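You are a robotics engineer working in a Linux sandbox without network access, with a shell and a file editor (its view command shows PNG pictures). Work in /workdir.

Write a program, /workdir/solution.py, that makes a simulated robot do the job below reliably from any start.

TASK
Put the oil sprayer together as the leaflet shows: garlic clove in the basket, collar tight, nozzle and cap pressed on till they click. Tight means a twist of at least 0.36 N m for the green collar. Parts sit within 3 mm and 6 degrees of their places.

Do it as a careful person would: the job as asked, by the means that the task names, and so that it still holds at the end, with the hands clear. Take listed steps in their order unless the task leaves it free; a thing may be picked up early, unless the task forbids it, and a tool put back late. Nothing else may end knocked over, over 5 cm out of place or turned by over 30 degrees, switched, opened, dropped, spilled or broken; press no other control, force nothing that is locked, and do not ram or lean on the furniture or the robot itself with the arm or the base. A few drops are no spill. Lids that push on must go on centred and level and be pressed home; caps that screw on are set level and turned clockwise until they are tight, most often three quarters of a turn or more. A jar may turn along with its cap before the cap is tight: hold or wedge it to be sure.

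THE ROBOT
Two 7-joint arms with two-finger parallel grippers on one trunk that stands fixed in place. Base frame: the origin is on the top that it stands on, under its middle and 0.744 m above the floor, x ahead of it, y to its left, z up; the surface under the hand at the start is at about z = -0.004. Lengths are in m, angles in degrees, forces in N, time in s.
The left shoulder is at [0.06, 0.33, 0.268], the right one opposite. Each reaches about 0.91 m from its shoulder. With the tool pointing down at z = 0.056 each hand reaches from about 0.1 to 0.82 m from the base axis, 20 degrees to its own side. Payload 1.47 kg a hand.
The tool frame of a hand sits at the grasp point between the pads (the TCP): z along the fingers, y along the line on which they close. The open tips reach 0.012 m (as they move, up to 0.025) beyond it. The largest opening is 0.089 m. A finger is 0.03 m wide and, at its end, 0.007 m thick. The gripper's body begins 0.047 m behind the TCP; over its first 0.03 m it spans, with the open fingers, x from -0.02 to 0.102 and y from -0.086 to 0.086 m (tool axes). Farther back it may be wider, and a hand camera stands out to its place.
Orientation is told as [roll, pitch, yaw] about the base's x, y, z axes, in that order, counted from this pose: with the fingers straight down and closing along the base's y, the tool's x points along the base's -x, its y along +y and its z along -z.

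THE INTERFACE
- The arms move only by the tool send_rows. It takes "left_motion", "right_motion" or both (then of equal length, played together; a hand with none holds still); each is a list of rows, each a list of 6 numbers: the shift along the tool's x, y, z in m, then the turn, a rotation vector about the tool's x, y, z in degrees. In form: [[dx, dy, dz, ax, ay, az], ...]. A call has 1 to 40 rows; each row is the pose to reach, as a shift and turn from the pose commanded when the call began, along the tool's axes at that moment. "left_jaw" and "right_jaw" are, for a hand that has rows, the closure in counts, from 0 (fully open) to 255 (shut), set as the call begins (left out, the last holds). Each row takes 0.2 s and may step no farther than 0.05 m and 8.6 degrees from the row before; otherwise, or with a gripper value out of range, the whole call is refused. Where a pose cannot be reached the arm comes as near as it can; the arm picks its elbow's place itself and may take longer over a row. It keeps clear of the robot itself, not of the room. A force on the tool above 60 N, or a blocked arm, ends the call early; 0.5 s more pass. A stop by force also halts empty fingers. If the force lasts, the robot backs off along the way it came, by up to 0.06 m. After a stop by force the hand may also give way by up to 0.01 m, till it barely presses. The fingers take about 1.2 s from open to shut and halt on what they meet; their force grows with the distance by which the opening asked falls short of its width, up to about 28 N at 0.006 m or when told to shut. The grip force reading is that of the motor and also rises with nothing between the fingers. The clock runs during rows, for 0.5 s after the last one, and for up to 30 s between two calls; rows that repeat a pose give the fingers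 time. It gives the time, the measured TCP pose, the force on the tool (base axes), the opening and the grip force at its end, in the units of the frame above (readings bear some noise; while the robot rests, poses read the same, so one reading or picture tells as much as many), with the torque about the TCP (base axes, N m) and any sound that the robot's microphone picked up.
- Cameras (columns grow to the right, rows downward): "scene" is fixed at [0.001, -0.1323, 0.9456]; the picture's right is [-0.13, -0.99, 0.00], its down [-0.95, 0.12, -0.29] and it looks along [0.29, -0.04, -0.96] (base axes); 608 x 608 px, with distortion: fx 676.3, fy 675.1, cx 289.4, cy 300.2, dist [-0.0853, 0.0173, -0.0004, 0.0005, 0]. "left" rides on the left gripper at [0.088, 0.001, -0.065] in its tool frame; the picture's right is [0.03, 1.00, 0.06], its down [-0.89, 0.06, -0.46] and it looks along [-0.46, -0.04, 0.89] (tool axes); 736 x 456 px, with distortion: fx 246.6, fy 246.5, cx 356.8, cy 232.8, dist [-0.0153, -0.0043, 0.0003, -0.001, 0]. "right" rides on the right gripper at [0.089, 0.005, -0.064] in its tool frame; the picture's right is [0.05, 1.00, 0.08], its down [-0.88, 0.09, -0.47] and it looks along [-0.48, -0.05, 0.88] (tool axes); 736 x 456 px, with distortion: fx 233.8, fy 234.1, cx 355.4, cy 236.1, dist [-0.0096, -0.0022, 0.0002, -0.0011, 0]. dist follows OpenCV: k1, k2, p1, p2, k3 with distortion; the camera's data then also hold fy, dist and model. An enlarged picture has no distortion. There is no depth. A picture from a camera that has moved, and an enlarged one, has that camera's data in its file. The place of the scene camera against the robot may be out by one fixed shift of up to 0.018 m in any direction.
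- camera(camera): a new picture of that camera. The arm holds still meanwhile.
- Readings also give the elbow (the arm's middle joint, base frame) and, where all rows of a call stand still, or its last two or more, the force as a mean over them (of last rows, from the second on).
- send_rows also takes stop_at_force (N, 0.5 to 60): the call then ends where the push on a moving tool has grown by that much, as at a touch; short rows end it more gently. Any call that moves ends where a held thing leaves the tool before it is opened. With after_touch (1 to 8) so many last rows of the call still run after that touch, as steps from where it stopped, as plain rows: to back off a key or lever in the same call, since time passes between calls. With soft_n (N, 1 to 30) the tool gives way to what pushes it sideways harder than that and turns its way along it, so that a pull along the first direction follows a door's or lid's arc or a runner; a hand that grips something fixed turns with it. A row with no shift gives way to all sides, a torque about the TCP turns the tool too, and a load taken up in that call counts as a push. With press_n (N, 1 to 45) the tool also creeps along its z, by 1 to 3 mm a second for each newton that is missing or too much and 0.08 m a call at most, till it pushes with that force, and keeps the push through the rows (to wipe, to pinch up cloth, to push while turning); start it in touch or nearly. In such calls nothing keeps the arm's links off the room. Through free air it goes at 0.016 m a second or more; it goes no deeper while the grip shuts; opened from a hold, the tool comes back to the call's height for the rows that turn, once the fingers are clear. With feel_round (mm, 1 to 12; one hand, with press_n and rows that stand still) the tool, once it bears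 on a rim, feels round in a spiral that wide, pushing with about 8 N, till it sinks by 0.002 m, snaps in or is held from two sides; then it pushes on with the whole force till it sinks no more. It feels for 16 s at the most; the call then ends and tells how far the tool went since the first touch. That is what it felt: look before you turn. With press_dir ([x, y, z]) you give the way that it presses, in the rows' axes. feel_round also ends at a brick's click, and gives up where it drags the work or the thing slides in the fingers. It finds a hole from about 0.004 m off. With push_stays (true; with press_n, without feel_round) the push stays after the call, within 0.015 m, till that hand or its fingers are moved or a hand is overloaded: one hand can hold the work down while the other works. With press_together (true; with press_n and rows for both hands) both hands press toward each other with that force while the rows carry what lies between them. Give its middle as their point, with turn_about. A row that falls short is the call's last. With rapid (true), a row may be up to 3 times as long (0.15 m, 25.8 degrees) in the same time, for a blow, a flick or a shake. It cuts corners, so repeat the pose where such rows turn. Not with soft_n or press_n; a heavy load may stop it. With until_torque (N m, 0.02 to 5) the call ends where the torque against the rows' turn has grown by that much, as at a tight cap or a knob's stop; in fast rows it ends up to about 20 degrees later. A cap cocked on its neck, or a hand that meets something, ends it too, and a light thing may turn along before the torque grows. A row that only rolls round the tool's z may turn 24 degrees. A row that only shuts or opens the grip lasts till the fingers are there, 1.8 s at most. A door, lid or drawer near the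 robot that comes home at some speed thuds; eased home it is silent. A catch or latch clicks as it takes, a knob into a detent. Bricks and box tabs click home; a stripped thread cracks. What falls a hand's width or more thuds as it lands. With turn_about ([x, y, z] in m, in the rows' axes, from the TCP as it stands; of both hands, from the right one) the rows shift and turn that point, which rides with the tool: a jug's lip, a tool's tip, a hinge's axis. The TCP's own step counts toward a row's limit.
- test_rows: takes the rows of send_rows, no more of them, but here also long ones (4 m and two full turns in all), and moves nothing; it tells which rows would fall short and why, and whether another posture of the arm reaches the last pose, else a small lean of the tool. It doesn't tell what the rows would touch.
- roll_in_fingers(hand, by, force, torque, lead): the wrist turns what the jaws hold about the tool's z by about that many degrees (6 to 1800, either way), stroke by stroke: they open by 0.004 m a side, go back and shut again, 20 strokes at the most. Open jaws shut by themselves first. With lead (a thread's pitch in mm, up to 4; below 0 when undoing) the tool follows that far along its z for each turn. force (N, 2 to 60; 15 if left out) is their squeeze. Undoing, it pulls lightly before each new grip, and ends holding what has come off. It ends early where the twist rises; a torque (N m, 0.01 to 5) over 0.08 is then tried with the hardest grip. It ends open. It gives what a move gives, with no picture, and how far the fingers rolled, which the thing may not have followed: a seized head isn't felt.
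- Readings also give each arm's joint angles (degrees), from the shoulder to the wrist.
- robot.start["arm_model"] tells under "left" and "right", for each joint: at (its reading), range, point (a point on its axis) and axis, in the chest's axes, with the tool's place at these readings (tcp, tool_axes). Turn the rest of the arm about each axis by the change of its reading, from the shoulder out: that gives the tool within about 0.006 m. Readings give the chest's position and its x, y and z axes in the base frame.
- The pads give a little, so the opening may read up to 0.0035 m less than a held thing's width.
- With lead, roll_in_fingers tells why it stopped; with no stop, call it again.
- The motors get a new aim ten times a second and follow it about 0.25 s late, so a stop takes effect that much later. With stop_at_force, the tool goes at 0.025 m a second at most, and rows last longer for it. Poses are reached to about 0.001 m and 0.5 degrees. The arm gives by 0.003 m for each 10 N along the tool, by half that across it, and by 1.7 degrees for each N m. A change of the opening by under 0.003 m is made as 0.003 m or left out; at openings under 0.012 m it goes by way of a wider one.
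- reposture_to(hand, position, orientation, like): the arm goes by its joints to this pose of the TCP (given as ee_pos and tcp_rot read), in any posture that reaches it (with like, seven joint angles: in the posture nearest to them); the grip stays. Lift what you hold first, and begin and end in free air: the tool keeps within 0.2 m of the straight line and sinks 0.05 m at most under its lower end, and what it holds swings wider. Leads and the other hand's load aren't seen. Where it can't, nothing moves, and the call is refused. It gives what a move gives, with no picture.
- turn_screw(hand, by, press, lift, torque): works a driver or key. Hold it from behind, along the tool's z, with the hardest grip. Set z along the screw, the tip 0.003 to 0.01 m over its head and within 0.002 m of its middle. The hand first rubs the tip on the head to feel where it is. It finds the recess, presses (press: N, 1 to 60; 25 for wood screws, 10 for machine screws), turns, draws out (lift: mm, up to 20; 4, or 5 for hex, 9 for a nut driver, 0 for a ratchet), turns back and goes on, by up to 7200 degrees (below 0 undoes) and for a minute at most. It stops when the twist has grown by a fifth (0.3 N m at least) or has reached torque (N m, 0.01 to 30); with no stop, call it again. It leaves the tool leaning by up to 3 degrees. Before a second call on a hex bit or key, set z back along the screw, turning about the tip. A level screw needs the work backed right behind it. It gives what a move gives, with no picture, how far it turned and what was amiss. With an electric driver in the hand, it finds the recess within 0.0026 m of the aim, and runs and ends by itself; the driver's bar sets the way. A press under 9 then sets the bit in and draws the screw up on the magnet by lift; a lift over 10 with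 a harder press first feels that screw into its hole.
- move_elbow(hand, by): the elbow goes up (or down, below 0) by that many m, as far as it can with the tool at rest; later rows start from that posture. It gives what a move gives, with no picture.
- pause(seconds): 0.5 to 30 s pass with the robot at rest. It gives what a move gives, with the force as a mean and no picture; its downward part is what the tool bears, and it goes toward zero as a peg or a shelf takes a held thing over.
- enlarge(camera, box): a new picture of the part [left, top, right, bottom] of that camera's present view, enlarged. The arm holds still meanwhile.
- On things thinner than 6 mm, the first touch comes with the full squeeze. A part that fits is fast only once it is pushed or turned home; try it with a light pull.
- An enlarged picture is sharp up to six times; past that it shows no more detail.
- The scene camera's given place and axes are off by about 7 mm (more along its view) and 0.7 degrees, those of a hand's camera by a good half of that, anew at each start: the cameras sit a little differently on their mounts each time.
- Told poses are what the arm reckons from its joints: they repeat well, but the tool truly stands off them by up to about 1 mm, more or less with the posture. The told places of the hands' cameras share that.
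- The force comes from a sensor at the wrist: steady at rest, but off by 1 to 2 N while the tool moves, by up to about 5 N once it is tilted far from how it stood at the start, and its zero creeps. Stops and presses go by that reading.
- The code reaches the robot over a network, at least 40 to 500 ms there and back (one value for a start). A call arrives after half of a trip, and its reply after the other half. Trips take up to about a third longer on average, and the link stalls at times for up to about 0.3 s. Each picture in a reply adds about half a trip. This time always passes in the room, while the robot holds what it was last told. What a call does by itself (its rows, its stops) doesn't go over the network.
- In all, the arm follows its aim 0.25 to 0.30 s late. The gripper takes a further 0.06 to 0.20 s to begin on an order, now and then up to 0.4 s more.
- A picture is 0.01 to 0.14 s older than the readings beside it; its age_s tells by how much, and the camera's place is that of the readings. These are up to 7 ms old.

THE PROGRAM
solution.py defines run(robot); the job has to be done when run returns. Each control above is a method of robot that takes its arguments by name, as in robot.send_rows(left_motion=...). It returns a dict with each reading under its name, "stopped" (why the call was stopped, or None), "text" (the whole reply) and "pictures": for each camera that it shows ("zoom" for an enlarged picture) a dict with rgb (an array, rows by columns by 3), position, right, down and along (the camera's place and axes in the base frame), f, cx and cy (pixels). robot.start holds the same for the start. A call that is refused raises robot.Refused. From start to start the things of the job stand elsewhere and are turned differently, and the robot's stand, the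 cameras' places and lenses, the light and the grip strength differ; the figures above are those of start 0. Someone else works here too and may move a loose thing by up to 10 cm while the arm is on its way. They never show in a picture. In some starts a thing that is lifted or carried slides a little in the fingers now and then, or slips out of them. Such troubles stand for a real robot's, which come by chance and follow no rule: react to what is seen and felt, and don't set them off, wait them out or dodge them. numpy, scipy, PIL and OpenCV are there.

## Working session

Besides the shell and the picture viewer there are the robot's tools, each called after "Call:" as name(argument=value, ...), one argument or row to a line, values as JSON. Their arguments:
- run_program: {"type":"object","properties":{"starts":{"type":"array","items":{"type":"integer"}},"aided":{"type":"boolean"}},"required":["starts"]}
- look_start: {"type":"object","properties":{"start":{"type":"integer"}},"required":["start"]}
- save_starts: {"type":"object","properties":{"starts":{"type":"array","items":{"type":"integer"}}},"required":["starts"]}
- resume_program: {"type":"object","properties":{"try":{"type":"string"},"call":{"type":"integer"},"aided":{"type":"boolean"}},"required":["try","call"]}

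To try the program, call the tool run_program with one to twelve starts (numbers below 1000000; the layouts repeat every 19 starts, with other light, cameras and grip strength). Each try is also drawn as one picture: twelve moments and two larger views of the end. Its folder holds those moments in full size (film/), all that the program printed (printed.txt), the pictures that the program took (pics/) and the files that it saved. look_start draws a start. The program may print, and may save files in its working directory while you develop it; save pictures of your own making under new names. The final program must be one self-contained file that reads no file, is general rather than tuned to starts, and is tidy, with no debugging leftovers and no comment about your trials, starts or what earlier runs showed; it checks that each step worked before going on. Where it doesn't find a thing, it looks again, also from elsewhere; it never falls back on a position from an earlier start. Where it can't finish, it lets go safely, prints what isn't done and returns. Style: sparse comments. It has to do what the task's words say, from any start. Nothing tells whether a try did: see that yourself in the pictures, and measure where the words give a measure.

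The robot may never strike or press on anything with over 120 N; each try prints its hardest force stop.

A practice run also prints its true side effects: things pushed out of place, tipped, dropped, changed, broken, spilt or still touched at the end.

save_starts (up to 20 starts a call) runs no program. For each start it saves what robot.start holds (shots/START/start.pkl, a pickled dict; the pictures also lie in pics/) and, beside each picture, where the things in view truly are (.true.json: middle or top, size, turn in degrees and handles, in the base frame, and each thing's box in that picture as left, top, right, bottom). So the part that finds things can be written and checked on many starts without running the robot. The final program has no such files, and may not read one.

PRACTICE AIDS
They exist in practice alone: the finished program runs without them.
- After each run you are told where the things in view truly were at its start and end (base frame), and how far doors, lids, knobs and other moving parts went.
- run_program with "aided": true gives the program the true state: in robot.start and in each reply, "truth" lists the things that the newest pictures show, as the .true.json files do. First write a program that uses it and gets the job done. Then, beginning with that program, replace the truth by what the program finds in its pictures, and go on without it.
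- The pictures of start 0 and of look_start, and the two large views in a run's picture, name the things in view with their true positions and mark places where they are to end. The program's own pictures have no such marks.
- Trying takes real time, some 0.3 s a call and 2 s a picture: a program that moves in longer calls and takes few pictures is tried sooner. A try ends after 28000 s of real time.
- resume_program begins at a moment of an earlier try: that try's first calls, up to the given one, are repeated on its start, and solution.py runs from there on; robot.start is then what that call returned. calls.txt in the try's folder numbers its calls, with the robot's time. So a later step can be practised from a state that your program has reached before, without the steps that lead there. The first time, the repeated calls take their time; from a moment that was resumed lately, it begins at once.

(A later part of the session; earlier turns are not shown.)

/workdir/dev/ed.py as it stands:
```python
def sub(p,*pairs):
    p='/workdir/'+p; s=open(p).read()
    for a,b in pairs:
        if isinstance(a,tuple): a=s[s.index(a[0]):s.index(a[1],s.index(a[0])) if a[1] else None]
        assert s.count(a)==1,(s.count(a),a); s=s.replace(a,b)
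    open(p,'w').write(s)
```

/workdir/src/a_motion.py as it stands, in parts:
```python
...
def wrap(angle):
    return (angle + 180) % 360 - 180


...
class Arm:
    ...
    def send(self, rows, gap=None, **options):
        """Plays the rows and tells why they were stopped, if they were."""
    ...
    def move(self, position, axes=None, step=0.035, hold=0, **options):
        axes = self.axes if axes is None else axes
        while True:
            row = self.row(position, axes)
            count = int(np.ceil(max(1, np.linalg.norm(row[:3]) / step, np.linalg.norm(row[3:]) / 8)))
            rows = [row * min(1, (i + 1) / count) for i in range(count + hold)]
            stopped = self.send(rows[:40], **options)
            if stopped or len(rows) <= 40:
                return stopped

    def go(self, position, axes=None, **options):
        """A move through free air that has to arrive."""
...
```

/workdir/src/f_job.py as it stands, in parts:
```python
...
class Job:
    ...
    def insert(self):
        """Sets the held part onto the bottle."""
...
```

```bash
cd /workdir && cat src/f_job.py
```

```text
from e_plan import *

# Poses of the hand (x, y, heading, pitch) from which the table is searched.
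SURVEY = [(0.30, -0.62, -90, 0), (0.35, -0.46, -90, 25), (0.28, -0.36, -90, 0), (0.40, -0.46, 0, 0),
          (0.30, -0.56, 90, 25), (0.37, -0.33, 90, 0), (0.28, -0.30, 90, 25), (0.33, -0.02, 90, 0),
          (0.27, 0.08, 90, 25), (0.38, 0.10, 0, 0), (0.24, -0.16, 0, 0), (0.39, -0.14, 0, 0), (0.35, -0.10, -90, 25)]
SURVEY_SHIFTS = [(0, 0, 0.30), (-0.02, 0.035, 0.29), (0.0, -0.04, 0.33)]
# Sideways corrections in mm, ahead and to the left of the camera's side, for a part that does not go in.
NUDGES = [(0, 0), (0, 0), (1.3, 0), (-1.3, 0), (0, 1.3), (0, -1.3), (2.4, 0), (-2.4, 0)]
LEFT_PARK = np.array([0.33, 0.42, 0.36])
TOUCH = 4
CLICK_FORCE = 52
TWIST = 0.46
LEAST_TWIST = 0.38
TRIES = 6


class Job:
    def __init__(self, robot):
        self.link = Link(robot)
        self.right, self.left = Arm(self.link, "right"), Arm(self.link, "left")
        self.eye, self.scene = Eye(self.right), Scene()
        self.shifts = cycle(SURVEY_SHIFTS)
        self.held = None  # the part in the right hand, in the tool's frame
        self.hold = None  # the left hand's hold on the bottle
        self.offered = None  # the part that was last let go over the bottle

    def survey(self):
        arm, views, shift = self.right, [], np.array(next(self.shifts))
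        arm.straighten()
        for x, y, heading, pitch in SURVEY:
            arm.glide(shift + [x, y, 0], heading, pitch, FULL_GAP)
            views.append(self.eye.overview())
        self.eye.mount, features = calibrate(views)
        self.scene.survey(views, features)

    def confirm(self, name, views, rise=0.0005, growth=0.003):
        """Checks in the pictures that the part is still in its place, and notes that place more exactly."""
        scene = self.scene
        part = scene.parts[name]
        play = freedoms([0.003, 0.003, rise], [0, 0, 20], growth)
        seen, score = scene.locate([part], grid(0.012, 0.001), views, play, scene.others(name), part.middle)
        self.note("confirm", seen, score)
        if score < (0.2 if name == "clove" else 0.3):
            raise Failed(f"the {name} is no longer where it was")
        scene.update(seen)
        return seen

    def look_round(self, part):
        """Close pictures of the part from several sides."""
        arm, cloud, views = self.right, self.scene.cloud(), []
        for side in bearing(part.middle - arm.base) + np.array([-110, 0, 110]):
            options = [Option(-0.1 * np.linalg.norm(off), np.r_[part.middle[:2], TRAVEL_Z] + 0.05 * toward(side) + off,
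                              side, 0) for off in grid(0.15, 0.03)]
            options = [option for option in options if arm.radius(option.position) > 0.2]
            for _, best in islice(ranked(arm, options, cloud, FULL_GAP), 1):
                arm.travel(best.position, side, 0, 0.03)
                views.append(self.eye.look(part.middle, 0.09 + 1.2 * part.height))
        return views

    def examine(self, name):
        """Makes sure where and how a part lies that has been disturbed."""
        scene, best = self.scene, (0, None)
        for guess in scene.guesses[name][:3]:
            best = max(best, scene.any_pose(guess, self.look_round(guess)), key=first)
            self.note("examine", best[1], best[0])
            if best[0] > 0.42:
                break
        if best[0] < 0.28:
            raise Failed(f"the {name} was not found")
        del scene.guesses[name]
        scene.update(best[1])

    def note(self, *args):
        pass

    def load(self):
        return self.held.moved(self.right.position, self.right.axes, np.zeros(3))

    def take(self, part):
        self.held = part.moved(-self.right.position, self.right.axes.T, self.right.position)

    def hand_at(self, sole, axes):
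        """Where the hand must be for the held part to stand on that point."""
        return sole - self.held.moved(0, axes, np.zeros(3)).sole

    def look_at_load(self):
        """Sees how the part sits in the fingers, and gives the tool axes that would hold it upright."""
        part, axes = self.load(), self.right.axes
        if part.name != "clove":
            view = self.eye.look(part.foot + 0.7 * part.height * part.axis, max(0.07, 0.9 * part.height))
            seen, score = self.scene.locate_held(part, view)
            self.note("held", seen, score, part)
            if score > 0.25:
                part = seen
                self.take(part)
            if part.tilt < 25 and np.radians(part.tilt) * max(part.height, 2 * part.radius) > 0.0012:
                axes = Rotation.align_vectors([UP], [part.axis])[0].as_matrix() @ axes
        return axes

    def pick(self, name):
        """Takes the part, and tells by how much the hand has to pitch to stand it up."""
        arm, scene = self.right, self.scene
        part = scene.parts[name]
        width, gap = grip_width(part), grip_width(part) + OPENING
        grips = top_grips(part) if standing(part) else side_grips(part, scene.table)
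        for clearance, grip in islice(ranked(arm, grips, scene.cloud(scene.group(name)), gap), 8):
            arm.travel(np.r_[grip.position[:2], max(TRAVEL_Z, grip.position[2] + 0.1)], grip.heading, grip.pitch, gap)
            if arm.reaches((grip.position, attitude(grip.heading, grip.pitch))):
                break
        else:
            raise Failed(f"the {name} is out of reach")
        self.note("grip", clearance, grip)

        def aim():
            seen = scene.parts[name]
            yaw = wrap(bearing(seen.axis) - bearing(part.axis)) * (abs(part.axis[2]) < 0.9)
            position = seen.middle + turn("z", yaw) @ (grip.position - part.middle)
            return np.r_[position[:2], grip.position[2]], attitude(grip.heading + yaw, grip.pitch)

        views = [self.eye.look(part.middle, 0.22)]
        self.confirm(name, views)
        position, axes = aim()
        above = np.r_[position[:2], part.highest + 0.02 + hand_depth(axes, gap)]
        arm.go(above, axes, stop_at_force=8)
        point = scene.parts[name].middle + 0.2 * (part.highest - part.lowest) * UP
        views.append(self.eye.look(point, max(0.07, (0.9 if standing(part) else 1.2) * part.height)))
        seen = self.confirm(name, views if name == "clove" else views[1:], growth=0.003 if name == "clove" else 0.01)
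        position, axes = aim()
        if np.linalg.norm(arm.row(np.r_[position[:2], arm.position[2]], axes) / np.repeat([0.002, 4], 3)) > 1:
            arm.go(np.r_[position[:2], above[2]], axes)
        if name in FALLEN:
            scene.guesses[name] = [seen]
        arm.move(position, axes, stop_at_force=TOUCH)
        if arm.position[2] > position[2] + 0.003:
            raise Failed(f"the fingers met something beside the {name}")
        arm.jaws(0)
        if abs(arm.gap + 0.0005 - width) > 0.004:
            raise Failed(f"the fingers missed the {name}")
        arm.held_gap, across = arm.gap, arm.axes[:, 1]
        self.take(seen.moved(across * (across @ (arm.position - seen.middle))))
        self.offered = None
        return grip.swing

    def carry(self, soles, lift, swing=0):
        """Takes the held part to lift above the handiest of the points, no higher than it must, and tells which."""
        arm, scene = self.right, self.scene
        heading0, pitch = angles_of(arm.axes) + np.array([0, swing])
        cloud = scene.cloud(scene.group(self.held.name))
        options = [Option(-0.0003 * rank - 0.00002 * abs(wrap(heading - heading0)),
                          self.hand_at(sole + 0.004 * UP, attitude(heading, pitch)), heading, pitch)
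                   for rank, sole in enumerate(soles) for heading in heading0 + np.arange(0, 360, 10)]
        beside = cloud if len(soles) > 1 else scene.cloud(scene.stack + [self.held.name])
        clearance, goal = next(ranked(arm, options, beside, arm.gap + OPENING), (0, None))
        if goal is None:
            raise Failed(f"the {self.held.name} cannot be brought to its place")
        self.note("carry", clearance, goal)
        tree, skin = cKDTree(cloud), self.held.skin(0.006)
        lowest = goal.position[2] + lift - 0.004

        def clear(at, axes):
            points = at + skin @ axes.T
            return min(tree.query(points)[0].min(), hand_clearance(cloud, at, axes, arm.gap),
                       points[:, 2].min() - scene.table, at[2] - hand_depth(axes, arm.gap) - scene.table) > 0.014

        height = max(lowest, arm.position[2] + 0.02)
        while height < 0.32 and not all(clear(*pose) for pose in arm.way(
                np.r_[arm.position[:2], height], np.r_[goal.position[:2], height], goal.heading, pitch)):
            height += 0.015
        arm.rise(height)
        arm.glide(np.r_[goal.position[:2], height], goal.heading, pitch)
        if height > lowest + 0.002:
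            arm.go(np.r_[goal.position[:2], lowest], stop_at_force=8)
        return min(soles, key=lambda sole: np.linalg.norm(sole - self.load().sole))

    def lower(self, sole, axes, above):
        """Lines the held part up above the point and lowers it until it touches; tells how high it stopped."""
        arm = self.right
        arm.go(self.hand_at(sole + above * UP, axes), axes, step=0.015)
        for _ in range(3):
            miss = (sole - self.load().sole) * [1, 1, 0]
            if np.linalg.norm(miss) > 0.0005:
                arm.shift(0.6 * miss)
        arm.tare()
        arm.shift((sole[2] - 0.003 - self.load().sole[2]) * UP, step=0.005, stop_at_force=TOUCH)
        return self.load().sole[2] - sole[2]

    def release(self):
        arm, part, width = self.right, self.load(), self.right.gap
        self.held = None
        arm.jaws(width + 0.002)
        arm.jaws(width + OPENING)
        arm.rise(max(arm.position[2] + 0.05, part.highest + 0.02 + hand_depth(arm.axes, arm.gap)))
        return part

    def set_down(self, spots=(), swing=0):
        """Stands the held part on the table, elsewhere if it meets something at the spots."""
        scene, name = self.scene, self.held.name
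        for allowed in (0.003, 0.006, 1):
            if not len(spots):
                spots = free_spots(self.right, scene.cloud(scene.group(name)), self.load().middle)[0][:12]
            sole = self.carry([np.r_[spot, scene.table] for spot in spots], 0.025, swing)
            if self.lower(sole, self.look_at_load(), 0.015) < allowed:
                break
            scene.felt = np.vstack([scene.felt, sole + grid(self.held.radius, 0.01) + 0.004 * UP])
            spots, swing = (), 0
        part = self.release()
        scene.update(part)
        if name in FALLEN:
            scene.guesses[name] = [part]

    def clicked(self):
        return "snap" in str(self.link.heard)

    def bear(self, start, rise):
        """Moves up or down under load, keeping over the start; the arm bends outward as it pushes."""
        arm = self.right
        aside = 0.5 * (start - arm.position) + 0.00015 * arm.force + 0.22 * rise * toward(bearing(start - arm.base))
        return arm.shift(np.r_[aside[:2], rise])

    def push(self, force, must_yield=False):
        """Pushes down till the click or up to the force, eases off, and tells whether the part gave way."""
        arm, start, stuck = self.right, self.right.position, False
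        for _ in range(16):
            sunk = start[2] - arm.position[2]
            stuck = must_yield and arm.force[2] > 11 and sunk < 0.0007
            if stuck or self.clicked() or arm.force[2] > force - 2 or sunk > 0.0085:
                break
            if self.bear(start, -min(0.0045, 0.0006 * (force - arm.force[2]))):
                break
        self.note("push", arm.force, arm.position - start)
        for _ in range(10):
            if -2 < arm.force[2] < (1.5 if self.held and not self.clicked() else 5):
                break
            self.bear(start, 0.00055 * arm.force[2])
        return not stuck

    def insert(self):
        """Sets the held part onto the bottle."""
        arm, scene, name = self.right, self.scene, self.held.name
        onto = STEPS[name].onto
        self.carry([seat(scene, name)], entry(scene) - seat(scene, name)[2] + 0.025)
        self.offered, over, axes = name, arm.position, arm.axes
        ahead = turn("z", angles_of(axes)[0])
        self.link.heard.clear()
        for nudge in NUDGES:
            arm.rise(over[2])
            arm.go(over - 0.03 * ahead[:, 0], step=0.015)
            self.confirm(onto, [self.eye.look(scene.parts[onto].top - 0.015 * UP, 0.1)], rise=0.001)
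            sole = seat(scene, name) + ahead[:, :2] @ nudge * 0.001
            high = self.lower(sole, self.look_at_load(), entry(scene) - sole[2] + 0.006)
            if not self.sits(high):
                arm.shift(-(high + 0.003) * UP, step=0.005, stop_at_force=TOUCH)
                high = self.load().sole[2] - sole[2]
            self.note("lowered", self.load(), high, nudge)
            if self.sits(high) and (name != "nozzle" or self.push(CLICK_FORCE, high > 0.007)):
                return self.release()
        raise Failed(f"the {name} does not go in")

    def sits(self, high):
        """Whether the held part is far enough in to be let go; the fingertips may reach the rim before it."""
        arm, name = self.right, self.held.name
        tips = arm.position[2] - hand_depth(arm.axes, arm.gap) - entry(self.scene)
        return high < 0.001 * STEPS[name].slack or (name in ("basket", "clove", "seal") and tips < 0.003)

    def inspect(self, name):
        """Looks whether the part is on the bottle, and notes how it sits there."""
        if name == "clove":
            return self.clove_inside()
        arm, scene = self.right, self.scene
        part = Part(name, scene.scale, seat(scene, name))
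        if np.linalg.norm(arm.position - part.top) > 0.09:
            self.hover(part.top + 0.06 * UP, FULL_GAP / 2)
        view = self.eye.look(part.top - 0.015 * UP, 0.1)
        poses = [part.moved(rise * UP) for rise in (0, -0.002, 0.002, 0.004, 0.006, 0.009)]
        poses += [Part(name, scene.scale, part.foot + 0.004 * UP, leaning(10, side)) for side in range(0, 360, 60)
                  if name != "basket"]
        others = [scene.parts[below] for below in scene.stack if below != name]
        play = freedoms([0.002, 0.002, 0.003], [3, 3, 0])
        seen, score = scene.locate(poses, grid(0.005, 0.001), [view], play, others, part.top)
        self.note("inspect", seen, score, part)
        if score >= 0.3:
            scene.parts[name] = seen
        return score >= 0.3

    def hover(self, point, gap, offset=np.zeros(3)):
        """Brings the TCP, or what lies at the offset from it, to a point above the bottle."""
        arm, now = self.right, angles_of(self.right.axes)[0]
        options = [Option(-0.00003 * abs(by), point - attitude(now + by) @ offset, now + by, 0)
                   for by in range(-180, 180, 10)]
        cloud = self.scene.cloud(self.scene.stack + [self.offered])
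        best = next(ranked(arm, options, cloud, gap), (0, options[18]))[1]
        arm.travel(np.r_[best.position[:2], max(point[2], TRAVEL_Z)], best.heading, 0, gap)
        arm.go(best.position, stop_at_force=8)

    def press(self, name):
        """Presses on the part's top with the fingertips."""
        arm, part = self.right, self.scene.parts[name]
        gap = 0.026 if name in ("basket", "seal", "collar") else 0
        self.hover(part.top + (tip_reach(gap) + 0.014) * UP, gap)
        arm.tare()
        arm.shift(-0.022 * UP, step=0.003, stop_at_force=TOUCH)
        self.push(CLICK_FORCE if name in CLICKING else 7)
        arm.go(arm.position + 0.02 * UP)
        arm.go(arm.position + 0.02 * UP, step=0.005, gap=0.05)

    def clove_inside(self):
        """Looks down the basket: its smooth floor shows sharp edges only where the clove lies."""
        basket = self.scene.parts["basket"]
        self.hover(basket.top + 0.07 * UP, FULL_GAP / 2, self.eye.place * [1, 1, 0])
        view = self.eye.look(basket.top, 0.07)
        basket = self.confirm("basket", [view])
        floor = view.flatten(tone(view.rgb).mean(2), basket.foot + [-0.016, -0.016, 0.002], 0.0005, (65, 65))
        inside = np.hypot(*np.mgrid[-32:33, -32:33]) < 21
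        sharpness = np.percentile(ndimage.gaussian_gradient_magnitude(floor, 1)[inside], 97)
        self.note("bore", float(sharpness), np.percentile(floor[inside], [3, 50, 97]))
        return sharpness > 0.16

    def stand_up(self, name):
        for _ in range(4):
            if name in self.scene.guesses:
                self.examine(name)
            if name not in self.scene.parts:
                raise Failed(f"the {name} was not found")
            if standing(self.scene.parts[name]):
                return
            self.set_down(swing=self.pick(name))
        raise Failed(f"the {name} does not stand up")

    def place_bottle(self):
        missing = [name for name in STEPS if name not in self.scene.parts]
        if missing:
            raise Failed(f"not found: {', '.join(missing)}")
        self.stand_up("bottle")
        spot = work_spot(self.scene, self.right, self.left)
        if spot is not None:
            self.pick("bottle")
            self.set_down([spot])
            self.examine("bottle")
            bottle = self.scene.parts["bottle"]
            if bottle.tilt > 2.5 or np.linalg.norm(bottle.foot[:2] - spot) > 0.01:
                raise Failed("the bottle does not stand in its place")

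    def put_on(self, name):
        self.pick(name)
        self.insert()

    def install(self, name):
        scene = self.scene

        def attempt(action):
            action(name)
            if not self.inspect(name):
                raise Failed(f"the {name} is not on the bottle")

        if self.offered != name or not self.inspect(name):
            self.stand_up(name)
            attempt(self.put_on)
        if name == "clove":
            return scene.add(Part(name, scene.scale, scene.parts["basket"].foot + 0.002 * UP))
        for remedy in (self.press, self.press if name == "nozzle" else self.put_on, self.press):
            if not seated(scene, name) or (name in CLICKING and not self.clicked()):
                attempt(self.press if self.clicked() else remedy)
        if not (seated(scene, name) or self.clicked()):
            raise Failed(f"the {name} does not sit in its place")
        seen = scene.parts[name]
        scene.add(Part(name, seen.scale, seen.top - seen.height * UP))

    def stand_back(self):
        self.right.travel(self.right.base + [0.26, -0.2, 0.3], -90)

    def hold_bottle(self):
        left, bottle = self.left, self.scene.parts["bottle"]
        hold = best_hold(left, bottle, self.scene.cloud(self.scene.stack))
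        if hold.position is None:
            raise Failed("the left hand cannot reach the bottle")
        self.note("hold", hold)
        self.stand_back()
        ready, level = np.array([0.28, 0, 0.3]), attitude(-90, LEVEL)
        if abs(left.axes[2, 2]) > 0.5:
            left.go(np.array([0.33, 0.25, 0.36]))
        left.reposture(ready, level, left.chain.solve(ready, level, LEVEL_POSTURE, 6)[0])
        self.hold = hold
        left.go(np.r_[hold.position[:2], 0.22], attitude(hold.heading, LEVEL))
        left.go(hold.position, attitude(hold.heading, LEVEL), stop_at_force=8)
        left.jaws(0)
        if abs(left.gap - 2 * bottle.radius) > 0.005:
            raise Failed("the left hand missed the bottle")

    def release_bottle(self):
        self.stand_back()
        self.left.jaws(FULL_GAP)
        self.left.rise(0.22)
        self.left.go(np.array([0.32, 0.08, 0.3]), attitude(-90, LEVEL))
        self.hold = None

    def twist(self, angle, rate, **options):
        """Sets the jaws, then rolls the tool clockwise by the angle; tells whether the torque stopped it."""
        count = int(np.ceil(abs(angle) / rate))
        stopped = self.right.send([[0, 0, 0, 0, 0, angle * i / count] for i in range(count + 1)], **options)
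        if stopped and "torque" not in stopped:
            raise Failed("the hand met something while it turned the collar")
        return bool(stopped)

    def tighten(self):
        arm, scene = self.right, self.scene
        self.hold_bottle()
        collar = scene.parts["collar"]
        start = min(self.hold.heading + 55, bearing(collar.foot - arm.base) + 140)
        end = max(self.hold.heading - 55, bearing(collar.foot - arm.base) - 145)
        width, axes = grip_width(collar), attitude(start)
        reach = (0.006 + tip_reach(width)) * UP
        arm.travel(np.r_[collar.foot[:2], TRAVEL_Z], start, 0, width + OPENING)
        arm.go(collar.foot + reach + 0.05 * UP)
        grip = self.confirm("collar", [self.eye.look(collar.top - 0.015 * UP, 0.1)], rise=0.002).foot + reach
        arm.go(grip, axes, stop_at_force=8)
        turned, tight = 0, False
        while not tight and turned < 2100:
            torque = TWIST if turned < 1650 else LEAST_TWIST
            arm.jaws(0)
            if abs(arm.gap - width) > 0.004:
                raise Failed("the fingers missed the collar")
            stopped = self.twist(start - end, 12, press_n=5, until_torque=torque)
            stroke = wrap(start - angles_of(arm.axes)[0])
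            turned += stroke
            self.twist(-max(stroke, 1), 22, gap=width + OPENING)
            arm.go(grip - UP * min(0.007, LEAD * turned / 360), axes)
            if stopped:
                tight = self.twist(24, 1.5, gap=0, until_torque=torque)
                self.twist(-max(wrap(start - angles_of(arm.axes)[0]), 1), 22, gap=width + OPENING)
            self.note("stroke", turned, stopped, tight)
        arm.go(arm.position + 0.05 * UP)
        scene.tight = True
        tight = tight and self.inspect("collar") and seated(scene, "collar")
        self.release_bottle()
        if not tight:
            raise Failed("the collar is not tight")

    def withdraw(self):
        """Puts down what is held and takes both hands clear."""
        arm = self.right
        if arm.held_gap:
            with suppress(Failed):
                self.set_down()
        if arm.held_gap:
            arm.shift((self.scene.table - self.load().lowest) * UP, step=0.005, stop_at_force=TOUCH)
        self.held = None
        if arm.shut:
            arm.jaws(arm.gap + OPENING)
        arm.rise(0.3)
        if self.hold:
            self.release_bottle()

    def persist(self, step, *args):
        """Does the step; after a mishap, clears the hands, looks at everything anew and tries again."""
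        for attempt in range(TRIES):
            try:
                if attempt or self.scene.table is None:
                    self.withdraw()
                    self.park_left()
                    self.survey()
                return step(*args)
            except Failed as failure:
                print(f"Trouble: {failure}.")
        raise Failed("out of tries")

    def park_left(self):
        left = self.left
        if abs(left.axes[2, 2]) < 0.5:
            spot = np.array([0.33, 0.25, 0.36])
            left.reposture(spot, DOWN, [50, -41, -21, 128, -14, 92, -147])
        if np.linalg.norm(left.position - LEFT_PARK) > 0.01:
            left.go(LEFT_PARK)

    def plan(self):
        yield "bottle in place", self.place_bottle
        for name in list(STEPS)[1:]:
            yield f"{name} fitted", self.install, name
            if name == "collar":
                yield "collar tight", self.tighten


def run(robot, job_class=Job):
    cv2.setNumThreads(1)
    job = job_class(robot)
    steps = list(job.plan())
    try:
        while steps:
            job.persist(*steps[0][1:])
            steps.pop(0)
    except Failed:
        print("Not done:", ", ".join(step[0] for step in steps))
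    try:
        job.withdraw()
        job.stand_back()
    except Failed as failure:
        print(f"The hands are not clear: {failure}.")
```

```bash
cd /workdir && cat dev/wrap.py dev/build.py dev/x_drop.py dev/x_resume.py dev/res.py dev/ed.py dev/lg.sh
```

```text
import pickle,time,sys,traceback,warnings; warnings.simplefilter('ignore')
np.set_printoptions(precision=4,suppress=True,linewidth=200)
FULL=dict(zip(('garlic oil bottle','infuser basket','peeled garlic clove','blue seal','white pump','green collar','green nozzle','steel cap'),STEPS))
def brief(r,h='right'):
    std=('stopped','text','clock','truth','pictures','chest position','chest axes','stops so far')
    ex={k[:60]:str(v)[:200] for k,v in r.items() if k not in std and not k.startswith(('left_','right_','stopped in')) and 'joints allow' not in k}
    f=lambda v,m=1,d=1:' '.join(f'{x*m:.{d}f}' for x in v)
    st=(r['stopped'] or '').split('; the commanded')[0].replace('the force on the tool changed by as much as was asked','touch').replace('stopped in ','').replace('the torque grew by the amount asked','TQ').replace(' (right hand)','')
    return f"{r['clock']} {h[0]} [{f(r[h+'_ee_pos'],1000)}] [{f(r[h+'_tcp_rot'])}] F[{f(r[h+'_contact_force'])}] T[{f(r[h+'_wrist_torque'],1,2)}] g{r[h+'_finger_gap']*1000:.1f} q[{f(r[h+'_joint angles'],1,0)}] {st} {ex or ''}"
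Link0=Link
class Link(Link0):
    n=0; watch=None
    def __init__(s,robot):
        super().__init__(robot); s.truth={}; s.up(robot.start); s.log=open('log.txt','w'); s.t0=time.time()
    def up(s,r):
        for t in r.get('truth',[]): s.truth[FULL.get(t['name'],t['name'])]=t
    def call(s,name,**a):
        t1=time.time()
        try: r=super().call(name,**a)
        except Failed as e: print('REFUSED',e,file=s.log,flush=True); raise
        s.n+=1; s.up(r)
        h='left' if 'left_motion' in a or a.get('hand')=='left' else 'right'
        t=s.truth.get(s.watch)
        print(s.n,'(%.1f)'%(time.time()-t1),name[:4],brief(r,h) if 'right_ee_pos' in r else r['text'][:150].replace('\n',' ') if name=='test_rows' else '','%s %s y%s t%s'%(s.watch,' '.join('%.0f'%(x*1000) for x in t['centre']),t['yaw'],t['tilt']) if t else '',file=s.log,flush=True)
        return r
Eye0=Eye
class Eye(Eye0):
    shots=[]
    def picture(s,middle,zoom):
        v=super().picture(middle,zoom); L=s.arm.link
        o,A=v.told; pic=dict(position=o,right=A[:,0],down=A[:,1],along=A[:,2],f=v.f,cx=v.middle[0]+.5,cy=v.middle[1]+.5)
        s.shots.append(dict(tag='%s %s'%(L.watch,sys._getframe(2).f_code.co_name),n=L.n,p=v.hand[0],R=v.hand[1],gap=v.hand[2],truth=dict(L.truth),pic=pic,mount=s.mount))
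        return v
def mm(v): return '['+' '.join('%.1f'%(x*1000) for x in np.ravel(v))+']'
class DevJob(Job):
    scenes=[]
    def say(s,*a): print('#',s.link.n,*a,file=s.link.log,flush=True); print(s.link.n,'%ds'%(time.time()-s.link.t0),*a,file=NOTES,flush=True)
    def err(s,p):
        t=s.link.truth.get(p.name); A=turn('z',angles_of(s.right.axes)[0])
        return '%s k%.3f tilt %.1f'%(p.name,p.scale,p.tilt)+(' (%s) err%s'%(t['tilt'],mm((p.middle-t['centre'])@A)) if t else ' at'+mm(p.middle))
    def note(s,kind,*a):
        o=[]
        for i,x in enumerate(a):
            if isinstance(x,Part): o.append(s.err(x) if not i else 'moved'+mm((a[0].top-x.top)@turn('z',angles_of(s.right.axes)[0])))
            elif isinstance(x,Option): o.append('%s h%.0f p%.0f s%.0f'%(mm(x.position),x.heading,x.pitch,x.swing))
            elif isinstance(x,float): o.append('%.4g'%x)
            else: o.append(str(x))
        s.say(kind,*o)
    def persist(s,step,*a):
        s.link.watch=a[0] if a else 'collar' if 'tight' in step.__name__ else 'bottle'
        def wrapped(*a):
            s.say('STEP',step.__name__,*a); s.scenes.append((s.link.n,step.__name__,a,s.dump()))
            try: return step(*a)
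            except Failed as e: s.say('TROUBLE',e); raise
        super().persist(wrapped,*a)
    def dump(s):
        d=dict(vars(s.scene)); d['stack']=list(d['stack']); d['parts']={n:(p.name,p.scale,p.foot,p.axis) for n,p in d['parts'].items()}; d['mount']=s.eye.mount; d['guesses']={n:[(p.name,p.scale,p.foot,p.axis) for p in g] for n,g in d['guesses'].items()}; return d
    def survey(s):
        super().survey(); T=s.link.truth
        s.say('SURVEY table %.4f k %.3f'%(s.scene.table,s.scene.scale),'true %.4f %.3f'%(T['bottle']['foot_top_z'][0],max(T['bottle']['size'])/.118) if 'bottle' in T else '','missing',[n for n in STEPS if n not in s.scene.parts],*[s.err(p) for p in s.scene.parts.values() if p.name in T and p.name not in s.scene.stack[1:] and (np.linalg.norm(p.middle-T[p.name]['centre'])>.003 or not standing(p))])
    def result(s):
        T=s.link.truth
        if 'bottle' not in T: return s.say('END',s.link.heard,s.link.now['clock'])
        b=T['bottle']; k=max(b['size'])/.118; o=[]
        for n in list(STEPS)[1:]:
            t=T[n]; e=np.r_[np.subtract(t['centre'],b['centre'])[:2],t['foot_top_z'][0]-b['foot_top_z'][0]-k*.001*dict(collar=108,clove=16).get(n,STEPS[n].seat)]
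            o.append('%s%s t%s%s'%(n[:3],mm(e),t['tilt'],' BAD' if np.linalg.norm(e)>(.012 if n=='clove' else .0028) or (n!='clove' and t['tilt']>4) else ''))
        s.say('END',*o,s.link.heard,s.link.now['clock'])
run0=run
def run(robot):
    global NOTES
    NOTES=open('notes.txt','w'); J=[]
    def make(robot): J.append(DevJob(robot)); return J[0]
    try: run0(robot,make); J[0].result()
    except Exception: print(traceback.format_exc(),file=NOTES,flush=True)
    finally:
        pickle.dump((Eye.shots,{k:v for k,v in robot.start.items() if k!='pictures'},{k:v for k,v in robot.start['pictures']['right'].items() if k!='rgb'}),open('out.pkl','wb'))
        pickle.dump(DevJob.scenes,open('scenes.pkl','wb')); print(' '*3000)
import re,sys,glob
def build():
    out=[]
    for f in sorted(glob.glob('/workdir/src/[a-z]_*.py')):
        out.append(re.sub(r'^from [a-z]_\w+ import \*\n+','',open(f).read()).rstrip('\n'))
    return '\n\n\n'.join(out)+'\n'
if __name__=='__main__':
    s=build()
    if len(sys.argv)>1: s+='\n\n'+open('/workdir/dev/wrap.py').read()+''.join('\n'+open(f).read() for f in sys.argv[2:])
    open('/workdir/solution.py','w').write(s); print(s.count('\n'),'lines')
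# data collection: lets some parts fall, then pictures them
class DevJob(DevJob):
    def plan(s):
        yield 'drops',s.drops
        for n in FALLEN: yield n,s.stand_up,n
    def result(s):
        s.link.call('camera',camera='scene'); s.say('END',*['%s t%s'%(n,s.link.truth[n]['tilt']) for n in FALLEN])
    def drops(s):
        rng=np.random.default_rng(int(abs(s.scene.table)*1e7)); arm=s.right
        names=[str(rng.choice(['bottle','basket','pump'],p=[.3,.3,.4]))]+[str(n) for n in rng.permutation(['seal','collar','nozzle','cap'])[:2]]
        for n in names[::-1]:
            s.link.watch=n
            try:
                s.pick(n); arm.rise(arm.position[2]+(.04 if n in('bottle','basket') else .13))
                h,p=angles_of(arm.axes)
                arm.move(arm.position,attitude(h,p+(50 if n=='bottle' else 40 if n=='basket' else 10 if n=='pump' else rng.uniform(30,50))),stop_at_force=8)
                arm.jaws(arm.gap+.02); s.held=None; arm.rise(.26); arm.go(arm.position,attitude(h))
            except Failed as e: s.say('x',e); s.held=None; arm.jaws(.08); arm.rise(.3)
        s.survey()
def resumed(robot,run,index):
    """DevJob in the state of scenes.pkl[index] of an earlier run"""
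    global NOTES
    NOTES=open('notes.txt','w'); d='/workdir/runs/'+run
    _,st,c0=pickle.load(open(d+'/out.pkl','rb')); st=dict(st); st['pictures']={'right':dict(c0,rgb=np.zeros((456,736,3),np.uint8))}
    class R:
        start=st; Refused=robot.Refused
        def __getattr__(s,k): return getattr(robot,k)
    job=DevJob(R()); job.link.call('pause',seconds=0.5)
    n,step,a,sc=pickle.load(open(d+'/scenes.pkl','rb'))[index]
    job.eye.mount=sc.pop('mount'); vars(job.scene).update(sc); job.scene.parts={k:Part(*v) for k,v in sc['parts'].items()}
    job.link.n=n+1; job.scene.guesses={k:[Part(*v) for v in g] for k,g in sc.get('guesses',{}).items()}
    steps=list(job.plan()); i=[j for j,s in enumerate(steps) if s[1].__name__==step and s[2:]==a][0]
    return job,steps[i:],st,c0
def run(robot):
    job,steps,st,c0=resumed(robot,RUN,INDEX)
    try:
        for s in steps[:COUNT]: job.persist(*s[1:])
        job.withdraw(); job.result()
    except Exception: print(traceback.format_exc(),file=NOTES,flush=True)
    finally:
        pickle.dump((Eye.shots,{k:v for k,v in st.items() if k!='pictures'},c0),open('out.pkl','wb'))
        pickle.dump(DevJob.scenes,open('scenes.pkl','wb')); print(' '*3000)
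FRESH=()
_resumed=resumed
def resumed(*a):
    r=_resumed(*a)
    if FRESH:
        for n in FRESH: r[0].scene.guesses[n]=[]
        r[0].survey()
    return r
# res.py RUN INDEX COUNT [extra files]: builds a resume program; without INDEX lists the steps
import sys,pickle,os
S=pickle.load(open('/workdir/runs/%s/scenes.pkl'%sys.argv[1],'rb'))
if len(sys.argv)<3: print(*['%d:%s %s@%d'%(i,s[1],''.join(s[2]),s[0]) for i,s in enumerate(S)],sep=' | ')
else:
    open('/tmp/which.py','w').write('RUN=%r; INDEX=%s; COUNT=%s\n'%tuple(sys.argv[1:4]))
    os.system('python /workdir/dev/build.py dev /workdir/dev/x_resume.py /tmp/which.py '+' '.join(sys.argv[4:])); print('call',S[int(sys.argv[2])][:3])
def sub(p,*pairs):
    p='/workdir/'+p; s=open(p).read()
    for a,b in pairs:
        if isinstance(a,tuple): a=s[s.index(a[0]):s.index(a[1],s.index(a[0])) if a[1] else None]
        assert s.count(a)==1,(s.count(a),a); s=s.replace(a,b)
    open(p,'w').write(s)
#!/bin/bash
# lg.sh run from to
awk -v a=$2 -v b=$3 '{n=($1=="#")?$2:$1} n+0>=a && n+0<=b' /workdir/runs/$1/log.txt | grep -vE "^[0-9]+ \([0-9.]+\) (enla|test)" | sed -E "s/ T\[[^]]*\]//; ${5:-s/ q\[[^]]*\]//}; s/ \([0-9.]+\) send [0-9.]+//" | cut -c1-${4:-200}
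```

```bash
cd /workdir && python - <<'E'
import sys; sys.path.insert(0,'dev')
from ed import sub
sub('src/a_motion.py',
(('        while True:\n','\n    def go('),
'''        for _ in range(3):
            row = self.row(position, axes)
            count = int(np.ceil(max(1, np.linalg.norm(row[:3]) / step, np.linalg.norm(row[3:]) / 8)))
            rows = [row * min(1, (i + 1) / count) for i in range(count + hold)]
            stopped = self.send(rows[:40], **options)
            if stopped or len(rows) <= 40:
                break
        return stopped
'''))
sub('dev/wrap.py',("        t1=time.time()\n","        t1=time.time()\n        if s.n>1500 or t1-s.t0>4500: raise RuntimeError('budget')\n"))
E
grep -n "while" src/*.py; for s in 51 52 54 55 56; do echo "== $s"; cut -c1-170 runs/029_start$s/notes.txt | grep -v -E " (confirm|STEP) " | head -60; done
```

```text
src/a_motion.py:4:while the collar is screwed tight. Lengths are in m and angles in degrees unless noted.
src/f_job.py:167:        while height < 0.32 and not all(clear(*pose) for pose in arm.way(
src/f_job.py:402:            raise Failed("the hand met something while it turned the collar")
src/f_job.py:418:        while not tight and turned < 2100:
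src/f_job.py:488:        while steps:
== 51
29 157s SURVEY table -0.0079 k 1.021 true -0.0080 1.025 missing []
32 177s grip 0.009113 [351.3 -333.3 21.8] h80 p0 s0
44 198s grip 0.01752 [213.1 -133.3 20.5] h30 p0 s0
56 219s grip 0.02395 [236.5 -371.7 64.1] h-10 p-10 s0
94 754s SURVEY table -0.0079 k 1.021 true -0.0080 1.025 missing [] pump k1.019 tilt 74.0 (73) err[0.3 -0.1 -0.3]
100 786s examine seal k1.021 tilt 0.0 (0) err[-0.3 0.5 0.4] 0.6151
108 809s examine pump k1.021 tilt 73.7 (73) err[-0.4 0.1 -0.3] 0.4602
108 810s TROUBLE the pump is out of reach
137 1129s SURVEY table -0.0079 k 1.021 true -0.0080 1.025 missing [] pump k1.018 tilt 73.9 (73) err[0.4 0.1 -0.3]
145 1159s examine pump k1.021 tilt 73.8 (73) err[-0.4 0.2 -0.3] 0.4301
145 1159s TROUBLE the pump is out of reach
174 1530s SURVEY table -0.0079 k 1.021 true -0.0080 1.025 missing [] pump k1.020 tilt 73.8 (73) err[0.5 -0.0 -0.4]
180 1559s examine pump k1.021 tilt 73.7 (73) err[-0.2 0.2 -0.5] 0.4421
180 1559s TROUBLE the pump is out of reach
209 1792s SURVEY table -0.0079 k 1.021 true -0.0080 1.025 missing [] pump k1.019 tilt 74.0 (73) err[0.5 -0.1 -0.2]
215 1822s examine pump k1.021 tilt 73.9 (73) err[-0.4 0.1 -0.1] 0.4357
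215 1822s TROUBLE the pump is out of reach
244 2179s SURVEY table -0.0079 k 1.021 true -0.0080 1.025 missing [] pump k1.019 tilt 73.8 (73) err[0.4 0.1 -0.5]
252 2210s examine pump k1.021 tilt 73.7 (73) err[-0.5 -0.1 -0.4] 0.4436
252 2210s TROUBLE the pump is out of reach
281 2464s SURVEY table -0.0079 k 1.021 true -0.0080 1.025 missing [] pump k1.020 tilt 73.8 (73) err[0.5 -0.1 -0.3]
287 2491s examine pump k1.021 tilt 73.7 (73) err[-0.4 0.2 -0.1] 0.4343
287 2491s TROUBLE the pump is out of reach
291 2498s END bottle t0 basket t0 seal t0 pump t73 collar t0 nozzle t0 cap t0
== 52
30 178s SURVEY table -0.0020 k 1.006 true -0.0030 1.017 missing []
32 195s grip 0.01645 [289.7 -355.6 27.5] h-40 p-10 s0
44 217s grip 0.01464 [234.1 -366.8 27.5] h10 p-17 s0
56 236s grip 0.025 [235.5 -73.5 67.9] h60 p0 s0
94 845s SURVEY table -0.0020 k 1.006 true -0.0030 1.017 missing [] pump k1.010 tilt 74.3 (0) err[-20.9 -47.5 -18.3] collar k1.009 tilt 179.4 (43) err[89.8 95.7 -129.7] no
100 875s examine pump k1.009 tilt 73.5 (0) err[49.2 -17.6 -17.9] 0.5038
102 877s grip 0.01114 [174.8 -47.3 32.9] h160 p15 s74
107 887s carry 0.025 [259.7 -553.4 54.9] h450 p89 s0
112 901s held pump k1.013 tilt 1.5 (0) err[-466.8 -27.4 26.3] 0.4254 moved[-1.3 -0.2 -0.1]
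129 926s examine pump k1.008 tilt 0.1 (0) err[-406.9 -230.5 1.2] 0.4591
136 945s examine collar k1.010 tilt 179.9 (43) err[-90.2 -95.1 -129.9] 0.5258
138 952s grip -0.0007 [383.2 -452.2 27.0] h400 p55 s-90
143 963s carry 0.01773 [190.6 -608.9 34.6] h320 p-35 s0
147 977s held collar k1.010 tilt 89.9 (90) err[-0.1 -0.4 -0.3] 0.686 moved[0.1 0.2 -0.3]
160 1003s examine collar k1.007 tilt 90.1 (90) err[-1.4 -0.5 -0.6] 0.5531
162 1007s grip 0.02145 [181.9 -602.6 35.7] h320 p0 s0
167 1017s carry 0.02243 [181.9 -601.6 40.5] h-40 p0 s0
170 1021s held collar k1.010 tilt 90.7 (90) err[-0.1 -0.2 -0.2] 0.5967 moved[0.0 0.2 -0.0]
183 1045s examine collar k1.007 tilt 90.3 (90) err[-0.6 -0.6 -0.4] 0.5462
185 1048s grip 0.02203 [181.5 -603.1 35.8] h320 p0 s0
190 1057s carry 0.02278 [181.1 -601.0 40.4] h-40 p0 s0
193 1061s held collar k1.009 tilt 90.8 (90) err[-0.6 -0.6 0.4] 0.6029 moved[-0.1 0.1 0.3]
206 1084s examine collar k1.008 tilt 90.2 (90) err[-0.9 -1.0 -0.4] 0.5677
208 1087s grip 0.02139 [181.5 -601.6 35.8] h320 p0 s0
213 1097s carry 0.02249 [181.5 -601.3 40.0] h-40 p0 s0
216 1102s held collar k1.009 tilt 90.6 (90) err[-0.4 -0.4 -0.2] 0.5892 moved[0.1 0.2 -0.0]
223 1109s TROUBLE the collar does not stand up
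252 1368s SURVEY table -0.0020 k 1.006 true -0.0030 1.017 missing [] clove k1.003 tilt 90.0 (0) err[1.7 0.6 2.5] collar k1.001 tilt 89.3 (90) err[0.8 0.0 -0.4] nozzle k1.
260 1405s examine collar k1.006 tilt 90.3 (90) err[-0.8 -0.8 -0.6] 0.548
262 1408s grip 0.001728 [181.5 -603.4 35.6] h320 p0 s0
267 1419s carry 0.025 [302.2 -421.9 40.8] h-41 p0 s0
271 1429s held collar k1.008 tilt 90.8 (90) err[-0.1 -0.2 0.0] 0.5566 moved[0.1 0.3 -0.3]
283 1452s examine collar k1.008 tilt 90.2 (90) err[-1.6 0.1 -0.3] 0.5681
285 1456s grip 0.025 [302.5 -422.9 35.9] h320 p0 s0
291 1467s carry 0.025 [301.4 -421.2 41.0] h-41 p0 s0
294 1471s held collar k1.004 tilt 90.7 (90) err[0.5 0.3 -0.0] 0.5814 moved[-0.1 0.5 -0.0]
309 1497s examine collar k1.008 tilt 90.1 (90) err[-0.9 -0.3 -0.6] 0.5509
311 1501s grip 0.025 [301.8 -422.3 35.6] h320 p0 s0
316 1511s carry 0.025 [301.9 -421.7 41.1] h-41 p0 s0
319 1516s held collar k1.006 tilt 91.0 (90) err[-0.1 0.3 -0.8] 0.5624 moved[0.1 0.4 -0.2]
331 1539s examine collar k1.008 tilt 90.1 (90) err[-1.1 -0.6 -0.2] 0.5648
333 1543s grip 0.025 [302.1 -422.4 36.0] h320 p0 s0
338 1553s carry 0.025 [301.4 -421.2 40.3] h-41 p0 s0
341 1557s held collar k1.003 tilt 92.9 (92) err[0.6 0.4 0.3] 0.5314 moved[0.0 0.6 5.4]
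349 1565s TROUBLE the collar does not stand up
378 1769s SURVEY table -0.0020 k 1.006 true -0.0030 1.017 missing [] collar k1.002 tilt 89.5 (90) err[1.0 0.5 -0.6] nozzle k1.004 tilt 89.8 (90) err[1.3 1.3 -0.1]
384 1800s examine collar k1.008 tilt 90.0 (90) err[-0.7 -0.5 -0.3] 0.5309
386 1804s grip 0.025 [304.0 -424.0 35.9] h320 p0 s0
391 1814s carry 0.02288 [181.7 -601.5 40.7] h-41 p0 s0
395 1824s held collar k1.005 tilt 90.7 (90) err[0.3 -0.1 0.2] 0.6122 moved[0.0 0.4 0.2]
411 1852s examine collar k1.007 tilt 90.4 (90) err[-0.8 -1.1 -0.6] 0.5371
413 1855s grip 0.02221 [180.7 -602.6 35.6] h319 p0 s0
418 1865s carry 0.02308 [181.3 -601.1 40.6] h-41 p0 s0
421 1869s held collar k1.008 tilt 90.8 (90) err[-0.5 -0.0 -0.1] 0.5999 moved[-0.1 0.4 0.4]
437 1899s examine collar k1.006 tilt 90.4 (90) err[-1.0 -0.5 -0.4] 0.5408
439 1902s grip 0.0219 [181.1 -602.4 35.8] h319 p0 s0
444 1911s carry 0.02283 [182.0 -601.7 41.0] h-41 p-0 s0
447 1915s held collar k1.006 tilt 90.7 (90) err[0.5 -0.3 0.0] 0.6111 moved[-0.2 0.5 -0.2]
461 1938s examine collar k1.007 tilt 90.6 (90) err[-0.9 -1.2 -0.8] 0.5391
463 1941s grip 0.02151 [181.8 -602.8 35.5] h320 p0 s0
== 54
28 152s SURVEY table -0.0012 k 1.017 true -0.0010 1.017 missing []
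30 169s grip 0.01441 [332.6 -487.6 27.7] h0 p0 s0
42 187s grip 0.025 [303.2 -419.3 28.9] h-20 p0 s0
54 208s grip 0.025 [271.5 -215.5 128.6] h30 p0 s0
92 760s SURVEY table -0.0012 k 1.017 true -0.0010 1.017 missing [] collar k1.010 tilt 90.4 (90) err[-0.3 0.5 -0.8] nozzle k1.017 tilt 89.5 (86) err[0.3 0.5 -0.5]
98 790s examine bottle k1.016 tilt 0.3 (0) err[0.3 -0.5 0.0] 0.5121
106 814s examine collar k1.013 tilt 90.2 (90) err[0.4 -0.4 -0.8] 0.4925
108 817s grip 0.003403 [399.6 -505.2 33.7] h61 p-25 s90
113 830s carry 0.025 [311.5 -601.5 27.8] h370 p65 s0
117 844s held collar k1.015 tilt 0.8 (1) err[0.9 -0.3 -0.8] 0.5161 moved[0.3 -0.2 0.3]
134 874s examine collar k1.014 tilt 0.0 (0) err[-0.3 -0.7 0.1] 0.5566
141 892s examine nozzle k1.016 tilt 89.1 (86) err[-0.1 -0.7 -0.2] 0.4349
144 896s grip 0.02482 [250.6 -487.0 29.3] h-84 p-20 s89
149 906s carry 0.01588 [217.5 -478.4 22.1] h-4 p69 s0
154 920s TROUBLE the right hand fell short of its goal
154 921s carry 0.01583 [217.6 -478.4 22.2] h-4 p69 s0
== 55
29 171s SURVEY table -0.0014 k 0.997 true -0.0020 1.000 missing []
31 188s grip 0.01399 [272.2 -271.2 27.5] h20 p-10 s0
43 209s grip 0.01375 [307.9 -414.3 35.5] h-10 p0 s0
46 216s x the cap is no longer where it was
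50 221s grip 0.025 [280.5 -149.8 126.9] h40 p0 s0
88 811s SURVEY table -0.0014 k 0.997 true -0.0090 1.000 missing [] bottle k0.992 tilt 88.5 (90) err[-0.2 -0.4 0.6]
94 841s examine bottle k0.991 tilt 88.9 (90) err[1.3 0.2 -0.4] 0.4523
97 846s grip 0.025 [157.5 -148.4 37.3] h336 p-20 s0
102 857s carry 0.025 [181.1 -120.5 42.2] h-24 p-20 s0
105 863s held bottle k0.991 tilt 90.0 (90) err[-2.1 -0.4 0.9] 0.4107 moved[-0.5 -0.1 -1.2]
120 888s examine bottle k0.992 tilt 89.4 (90) err[1.3 0.1 -0.2] 0.4555
122 890s grip 0.0227 [178.9 -117.7 38.1] h156 p0 s89
128 902s carry 0.025 [199.1 -88.4 64.0] h276 p89 s0
133 936s held bottle k0.995 tilt 0.5 (1) err[0.5 0.0 1.0] 0.4535 moved[0.8 -0.3 0.3]
145 959s examine bottle k0.995 tilt 0.0 (0) err[0.6 1.0 0.6] 0.5942
152 979s examine nozzle k0.996 tilt 0.1 (0) err[0.4 0.8 1.1] 0.5104
160 1000s examine cap k0.995 tilt 0.2 (0) err[-0.2 0.6 0.7] 0.3991
170 1025s examine cap k0.995 tilt 0.2 (0) err[0.4 0.5 0.7] 0.3991
174 1032s END bottle t0 basket t0 seal t0 pump t0 collar t0 nozzle t0 cap t0
== 56
29 184s SURVEY table -0.0017 k 0.996 true -0.0020 1.000 missing []
31 201s grip 0.025 [275.1 -345.7 35.3] h0 p-10 s0
44 226s grip 0.01116 [462.9 -151.1 28.0] h150 p0 s0
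59 256s grip 0.0152 [474.6 -222.6 68.5] h50 p0 s0
97 830s SURVEY table -0.0017 k 0.996 true -0.0020 1.000 missing [] pump k0.997 tilt 73.1 (73) err[0.5 -0.6 -0.4]
103 860s examine seal k0.995 tilt 0.0 (0) err[0.2 0.4 -0.6] 0.6436
110 880s examine pump k0.997 tilt 73.6 (73) err[0.1 0.6 -1.2] 0.4672
112 884s grip -0.0013 [449.4 -243.6 30.3] h39 p0 s0
116 893s TROUBLE the fingers met something beside the pump
145 1132s SURVEY table -0.0017 k 0.996 true -0.0020 1.000 missing [] pump k0.997 tilt 72.8 (73) err[0.5 -0.5 -0.1]
153 1167s examine pump k0.997 tilt 73.4 (73) err[-0.0 0.4 -0.8] 0.4758
155 1171s grip -0.001 [449.6 -243.6 30.7] h39 p0 s0
159 1179s TROUBLE the fingers met something beside the pump
188 1516s SURVEY table -0.0017 k 0.996 true -0.0020 1.000 missing [] pump k0.998 tilt 72.8 (73) err[0.3 -0.7 -0.0]
194 1544s examine pump k0.996 tilt 73.4 (73) err[-0.1 0.7 -0.6] 0.4725
196 1548s grip -0.0013 [449.4 -243.7 30.9] h39 p0 s0
200 1556s TROUBLE the fingers met something beside the pump
229 1803s SURVEY table -0.0017 k 0.996 true -0.0020 1.000 missing [] pump k0.998 tilt 73.0 (73) err[0.2 -0.4 0.1]
235 1833s examine pump k0.997 tilt 73.5 (73) err[-0.0 0.8 -0.6] 0.4686
237 1837s grip -0.0017 [449.3 -243.8 30.9] h39 p0 s0
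241 1846s TROUBLE the fingers met something beside the pump
270 2157s SURVEY table -0.0017 k 0.996 true -0.0020 1.000 missing [] pump k0.997 tilt 73.0 (73) err[0.5 -0.3 -0.1]
278 2192s examine pump k0.997 tilt 73.4 (73) err[0.1 0.5 -0.6] 0.4756
280 2196s grip -0.0013 [449.4 -243.5 30.9] h39 p0 s0
284 2205s TROUBLE the fingers met something beside the pump
313 2438s SURVEY table -0.0017 k 0.996 true -0.0020 1.000 missing [] pump k0.997 tilt 72.8 (73) err[0.5 -0.7 -0.2]
319 2465s examine pump k0.996 tilt 73.3 (73) err[-0.1 0.5 -0.1] 0.4704
321 2469s grip -0.0012 [449.6 -243.7 31.4] h39 p0 s0
325 2478s TROUBLE the fingers met something beside the pump
328 2483s END bottle t0 basket t0 seal t0 pump t73 collar t0 nozzle t0 cap t0
```

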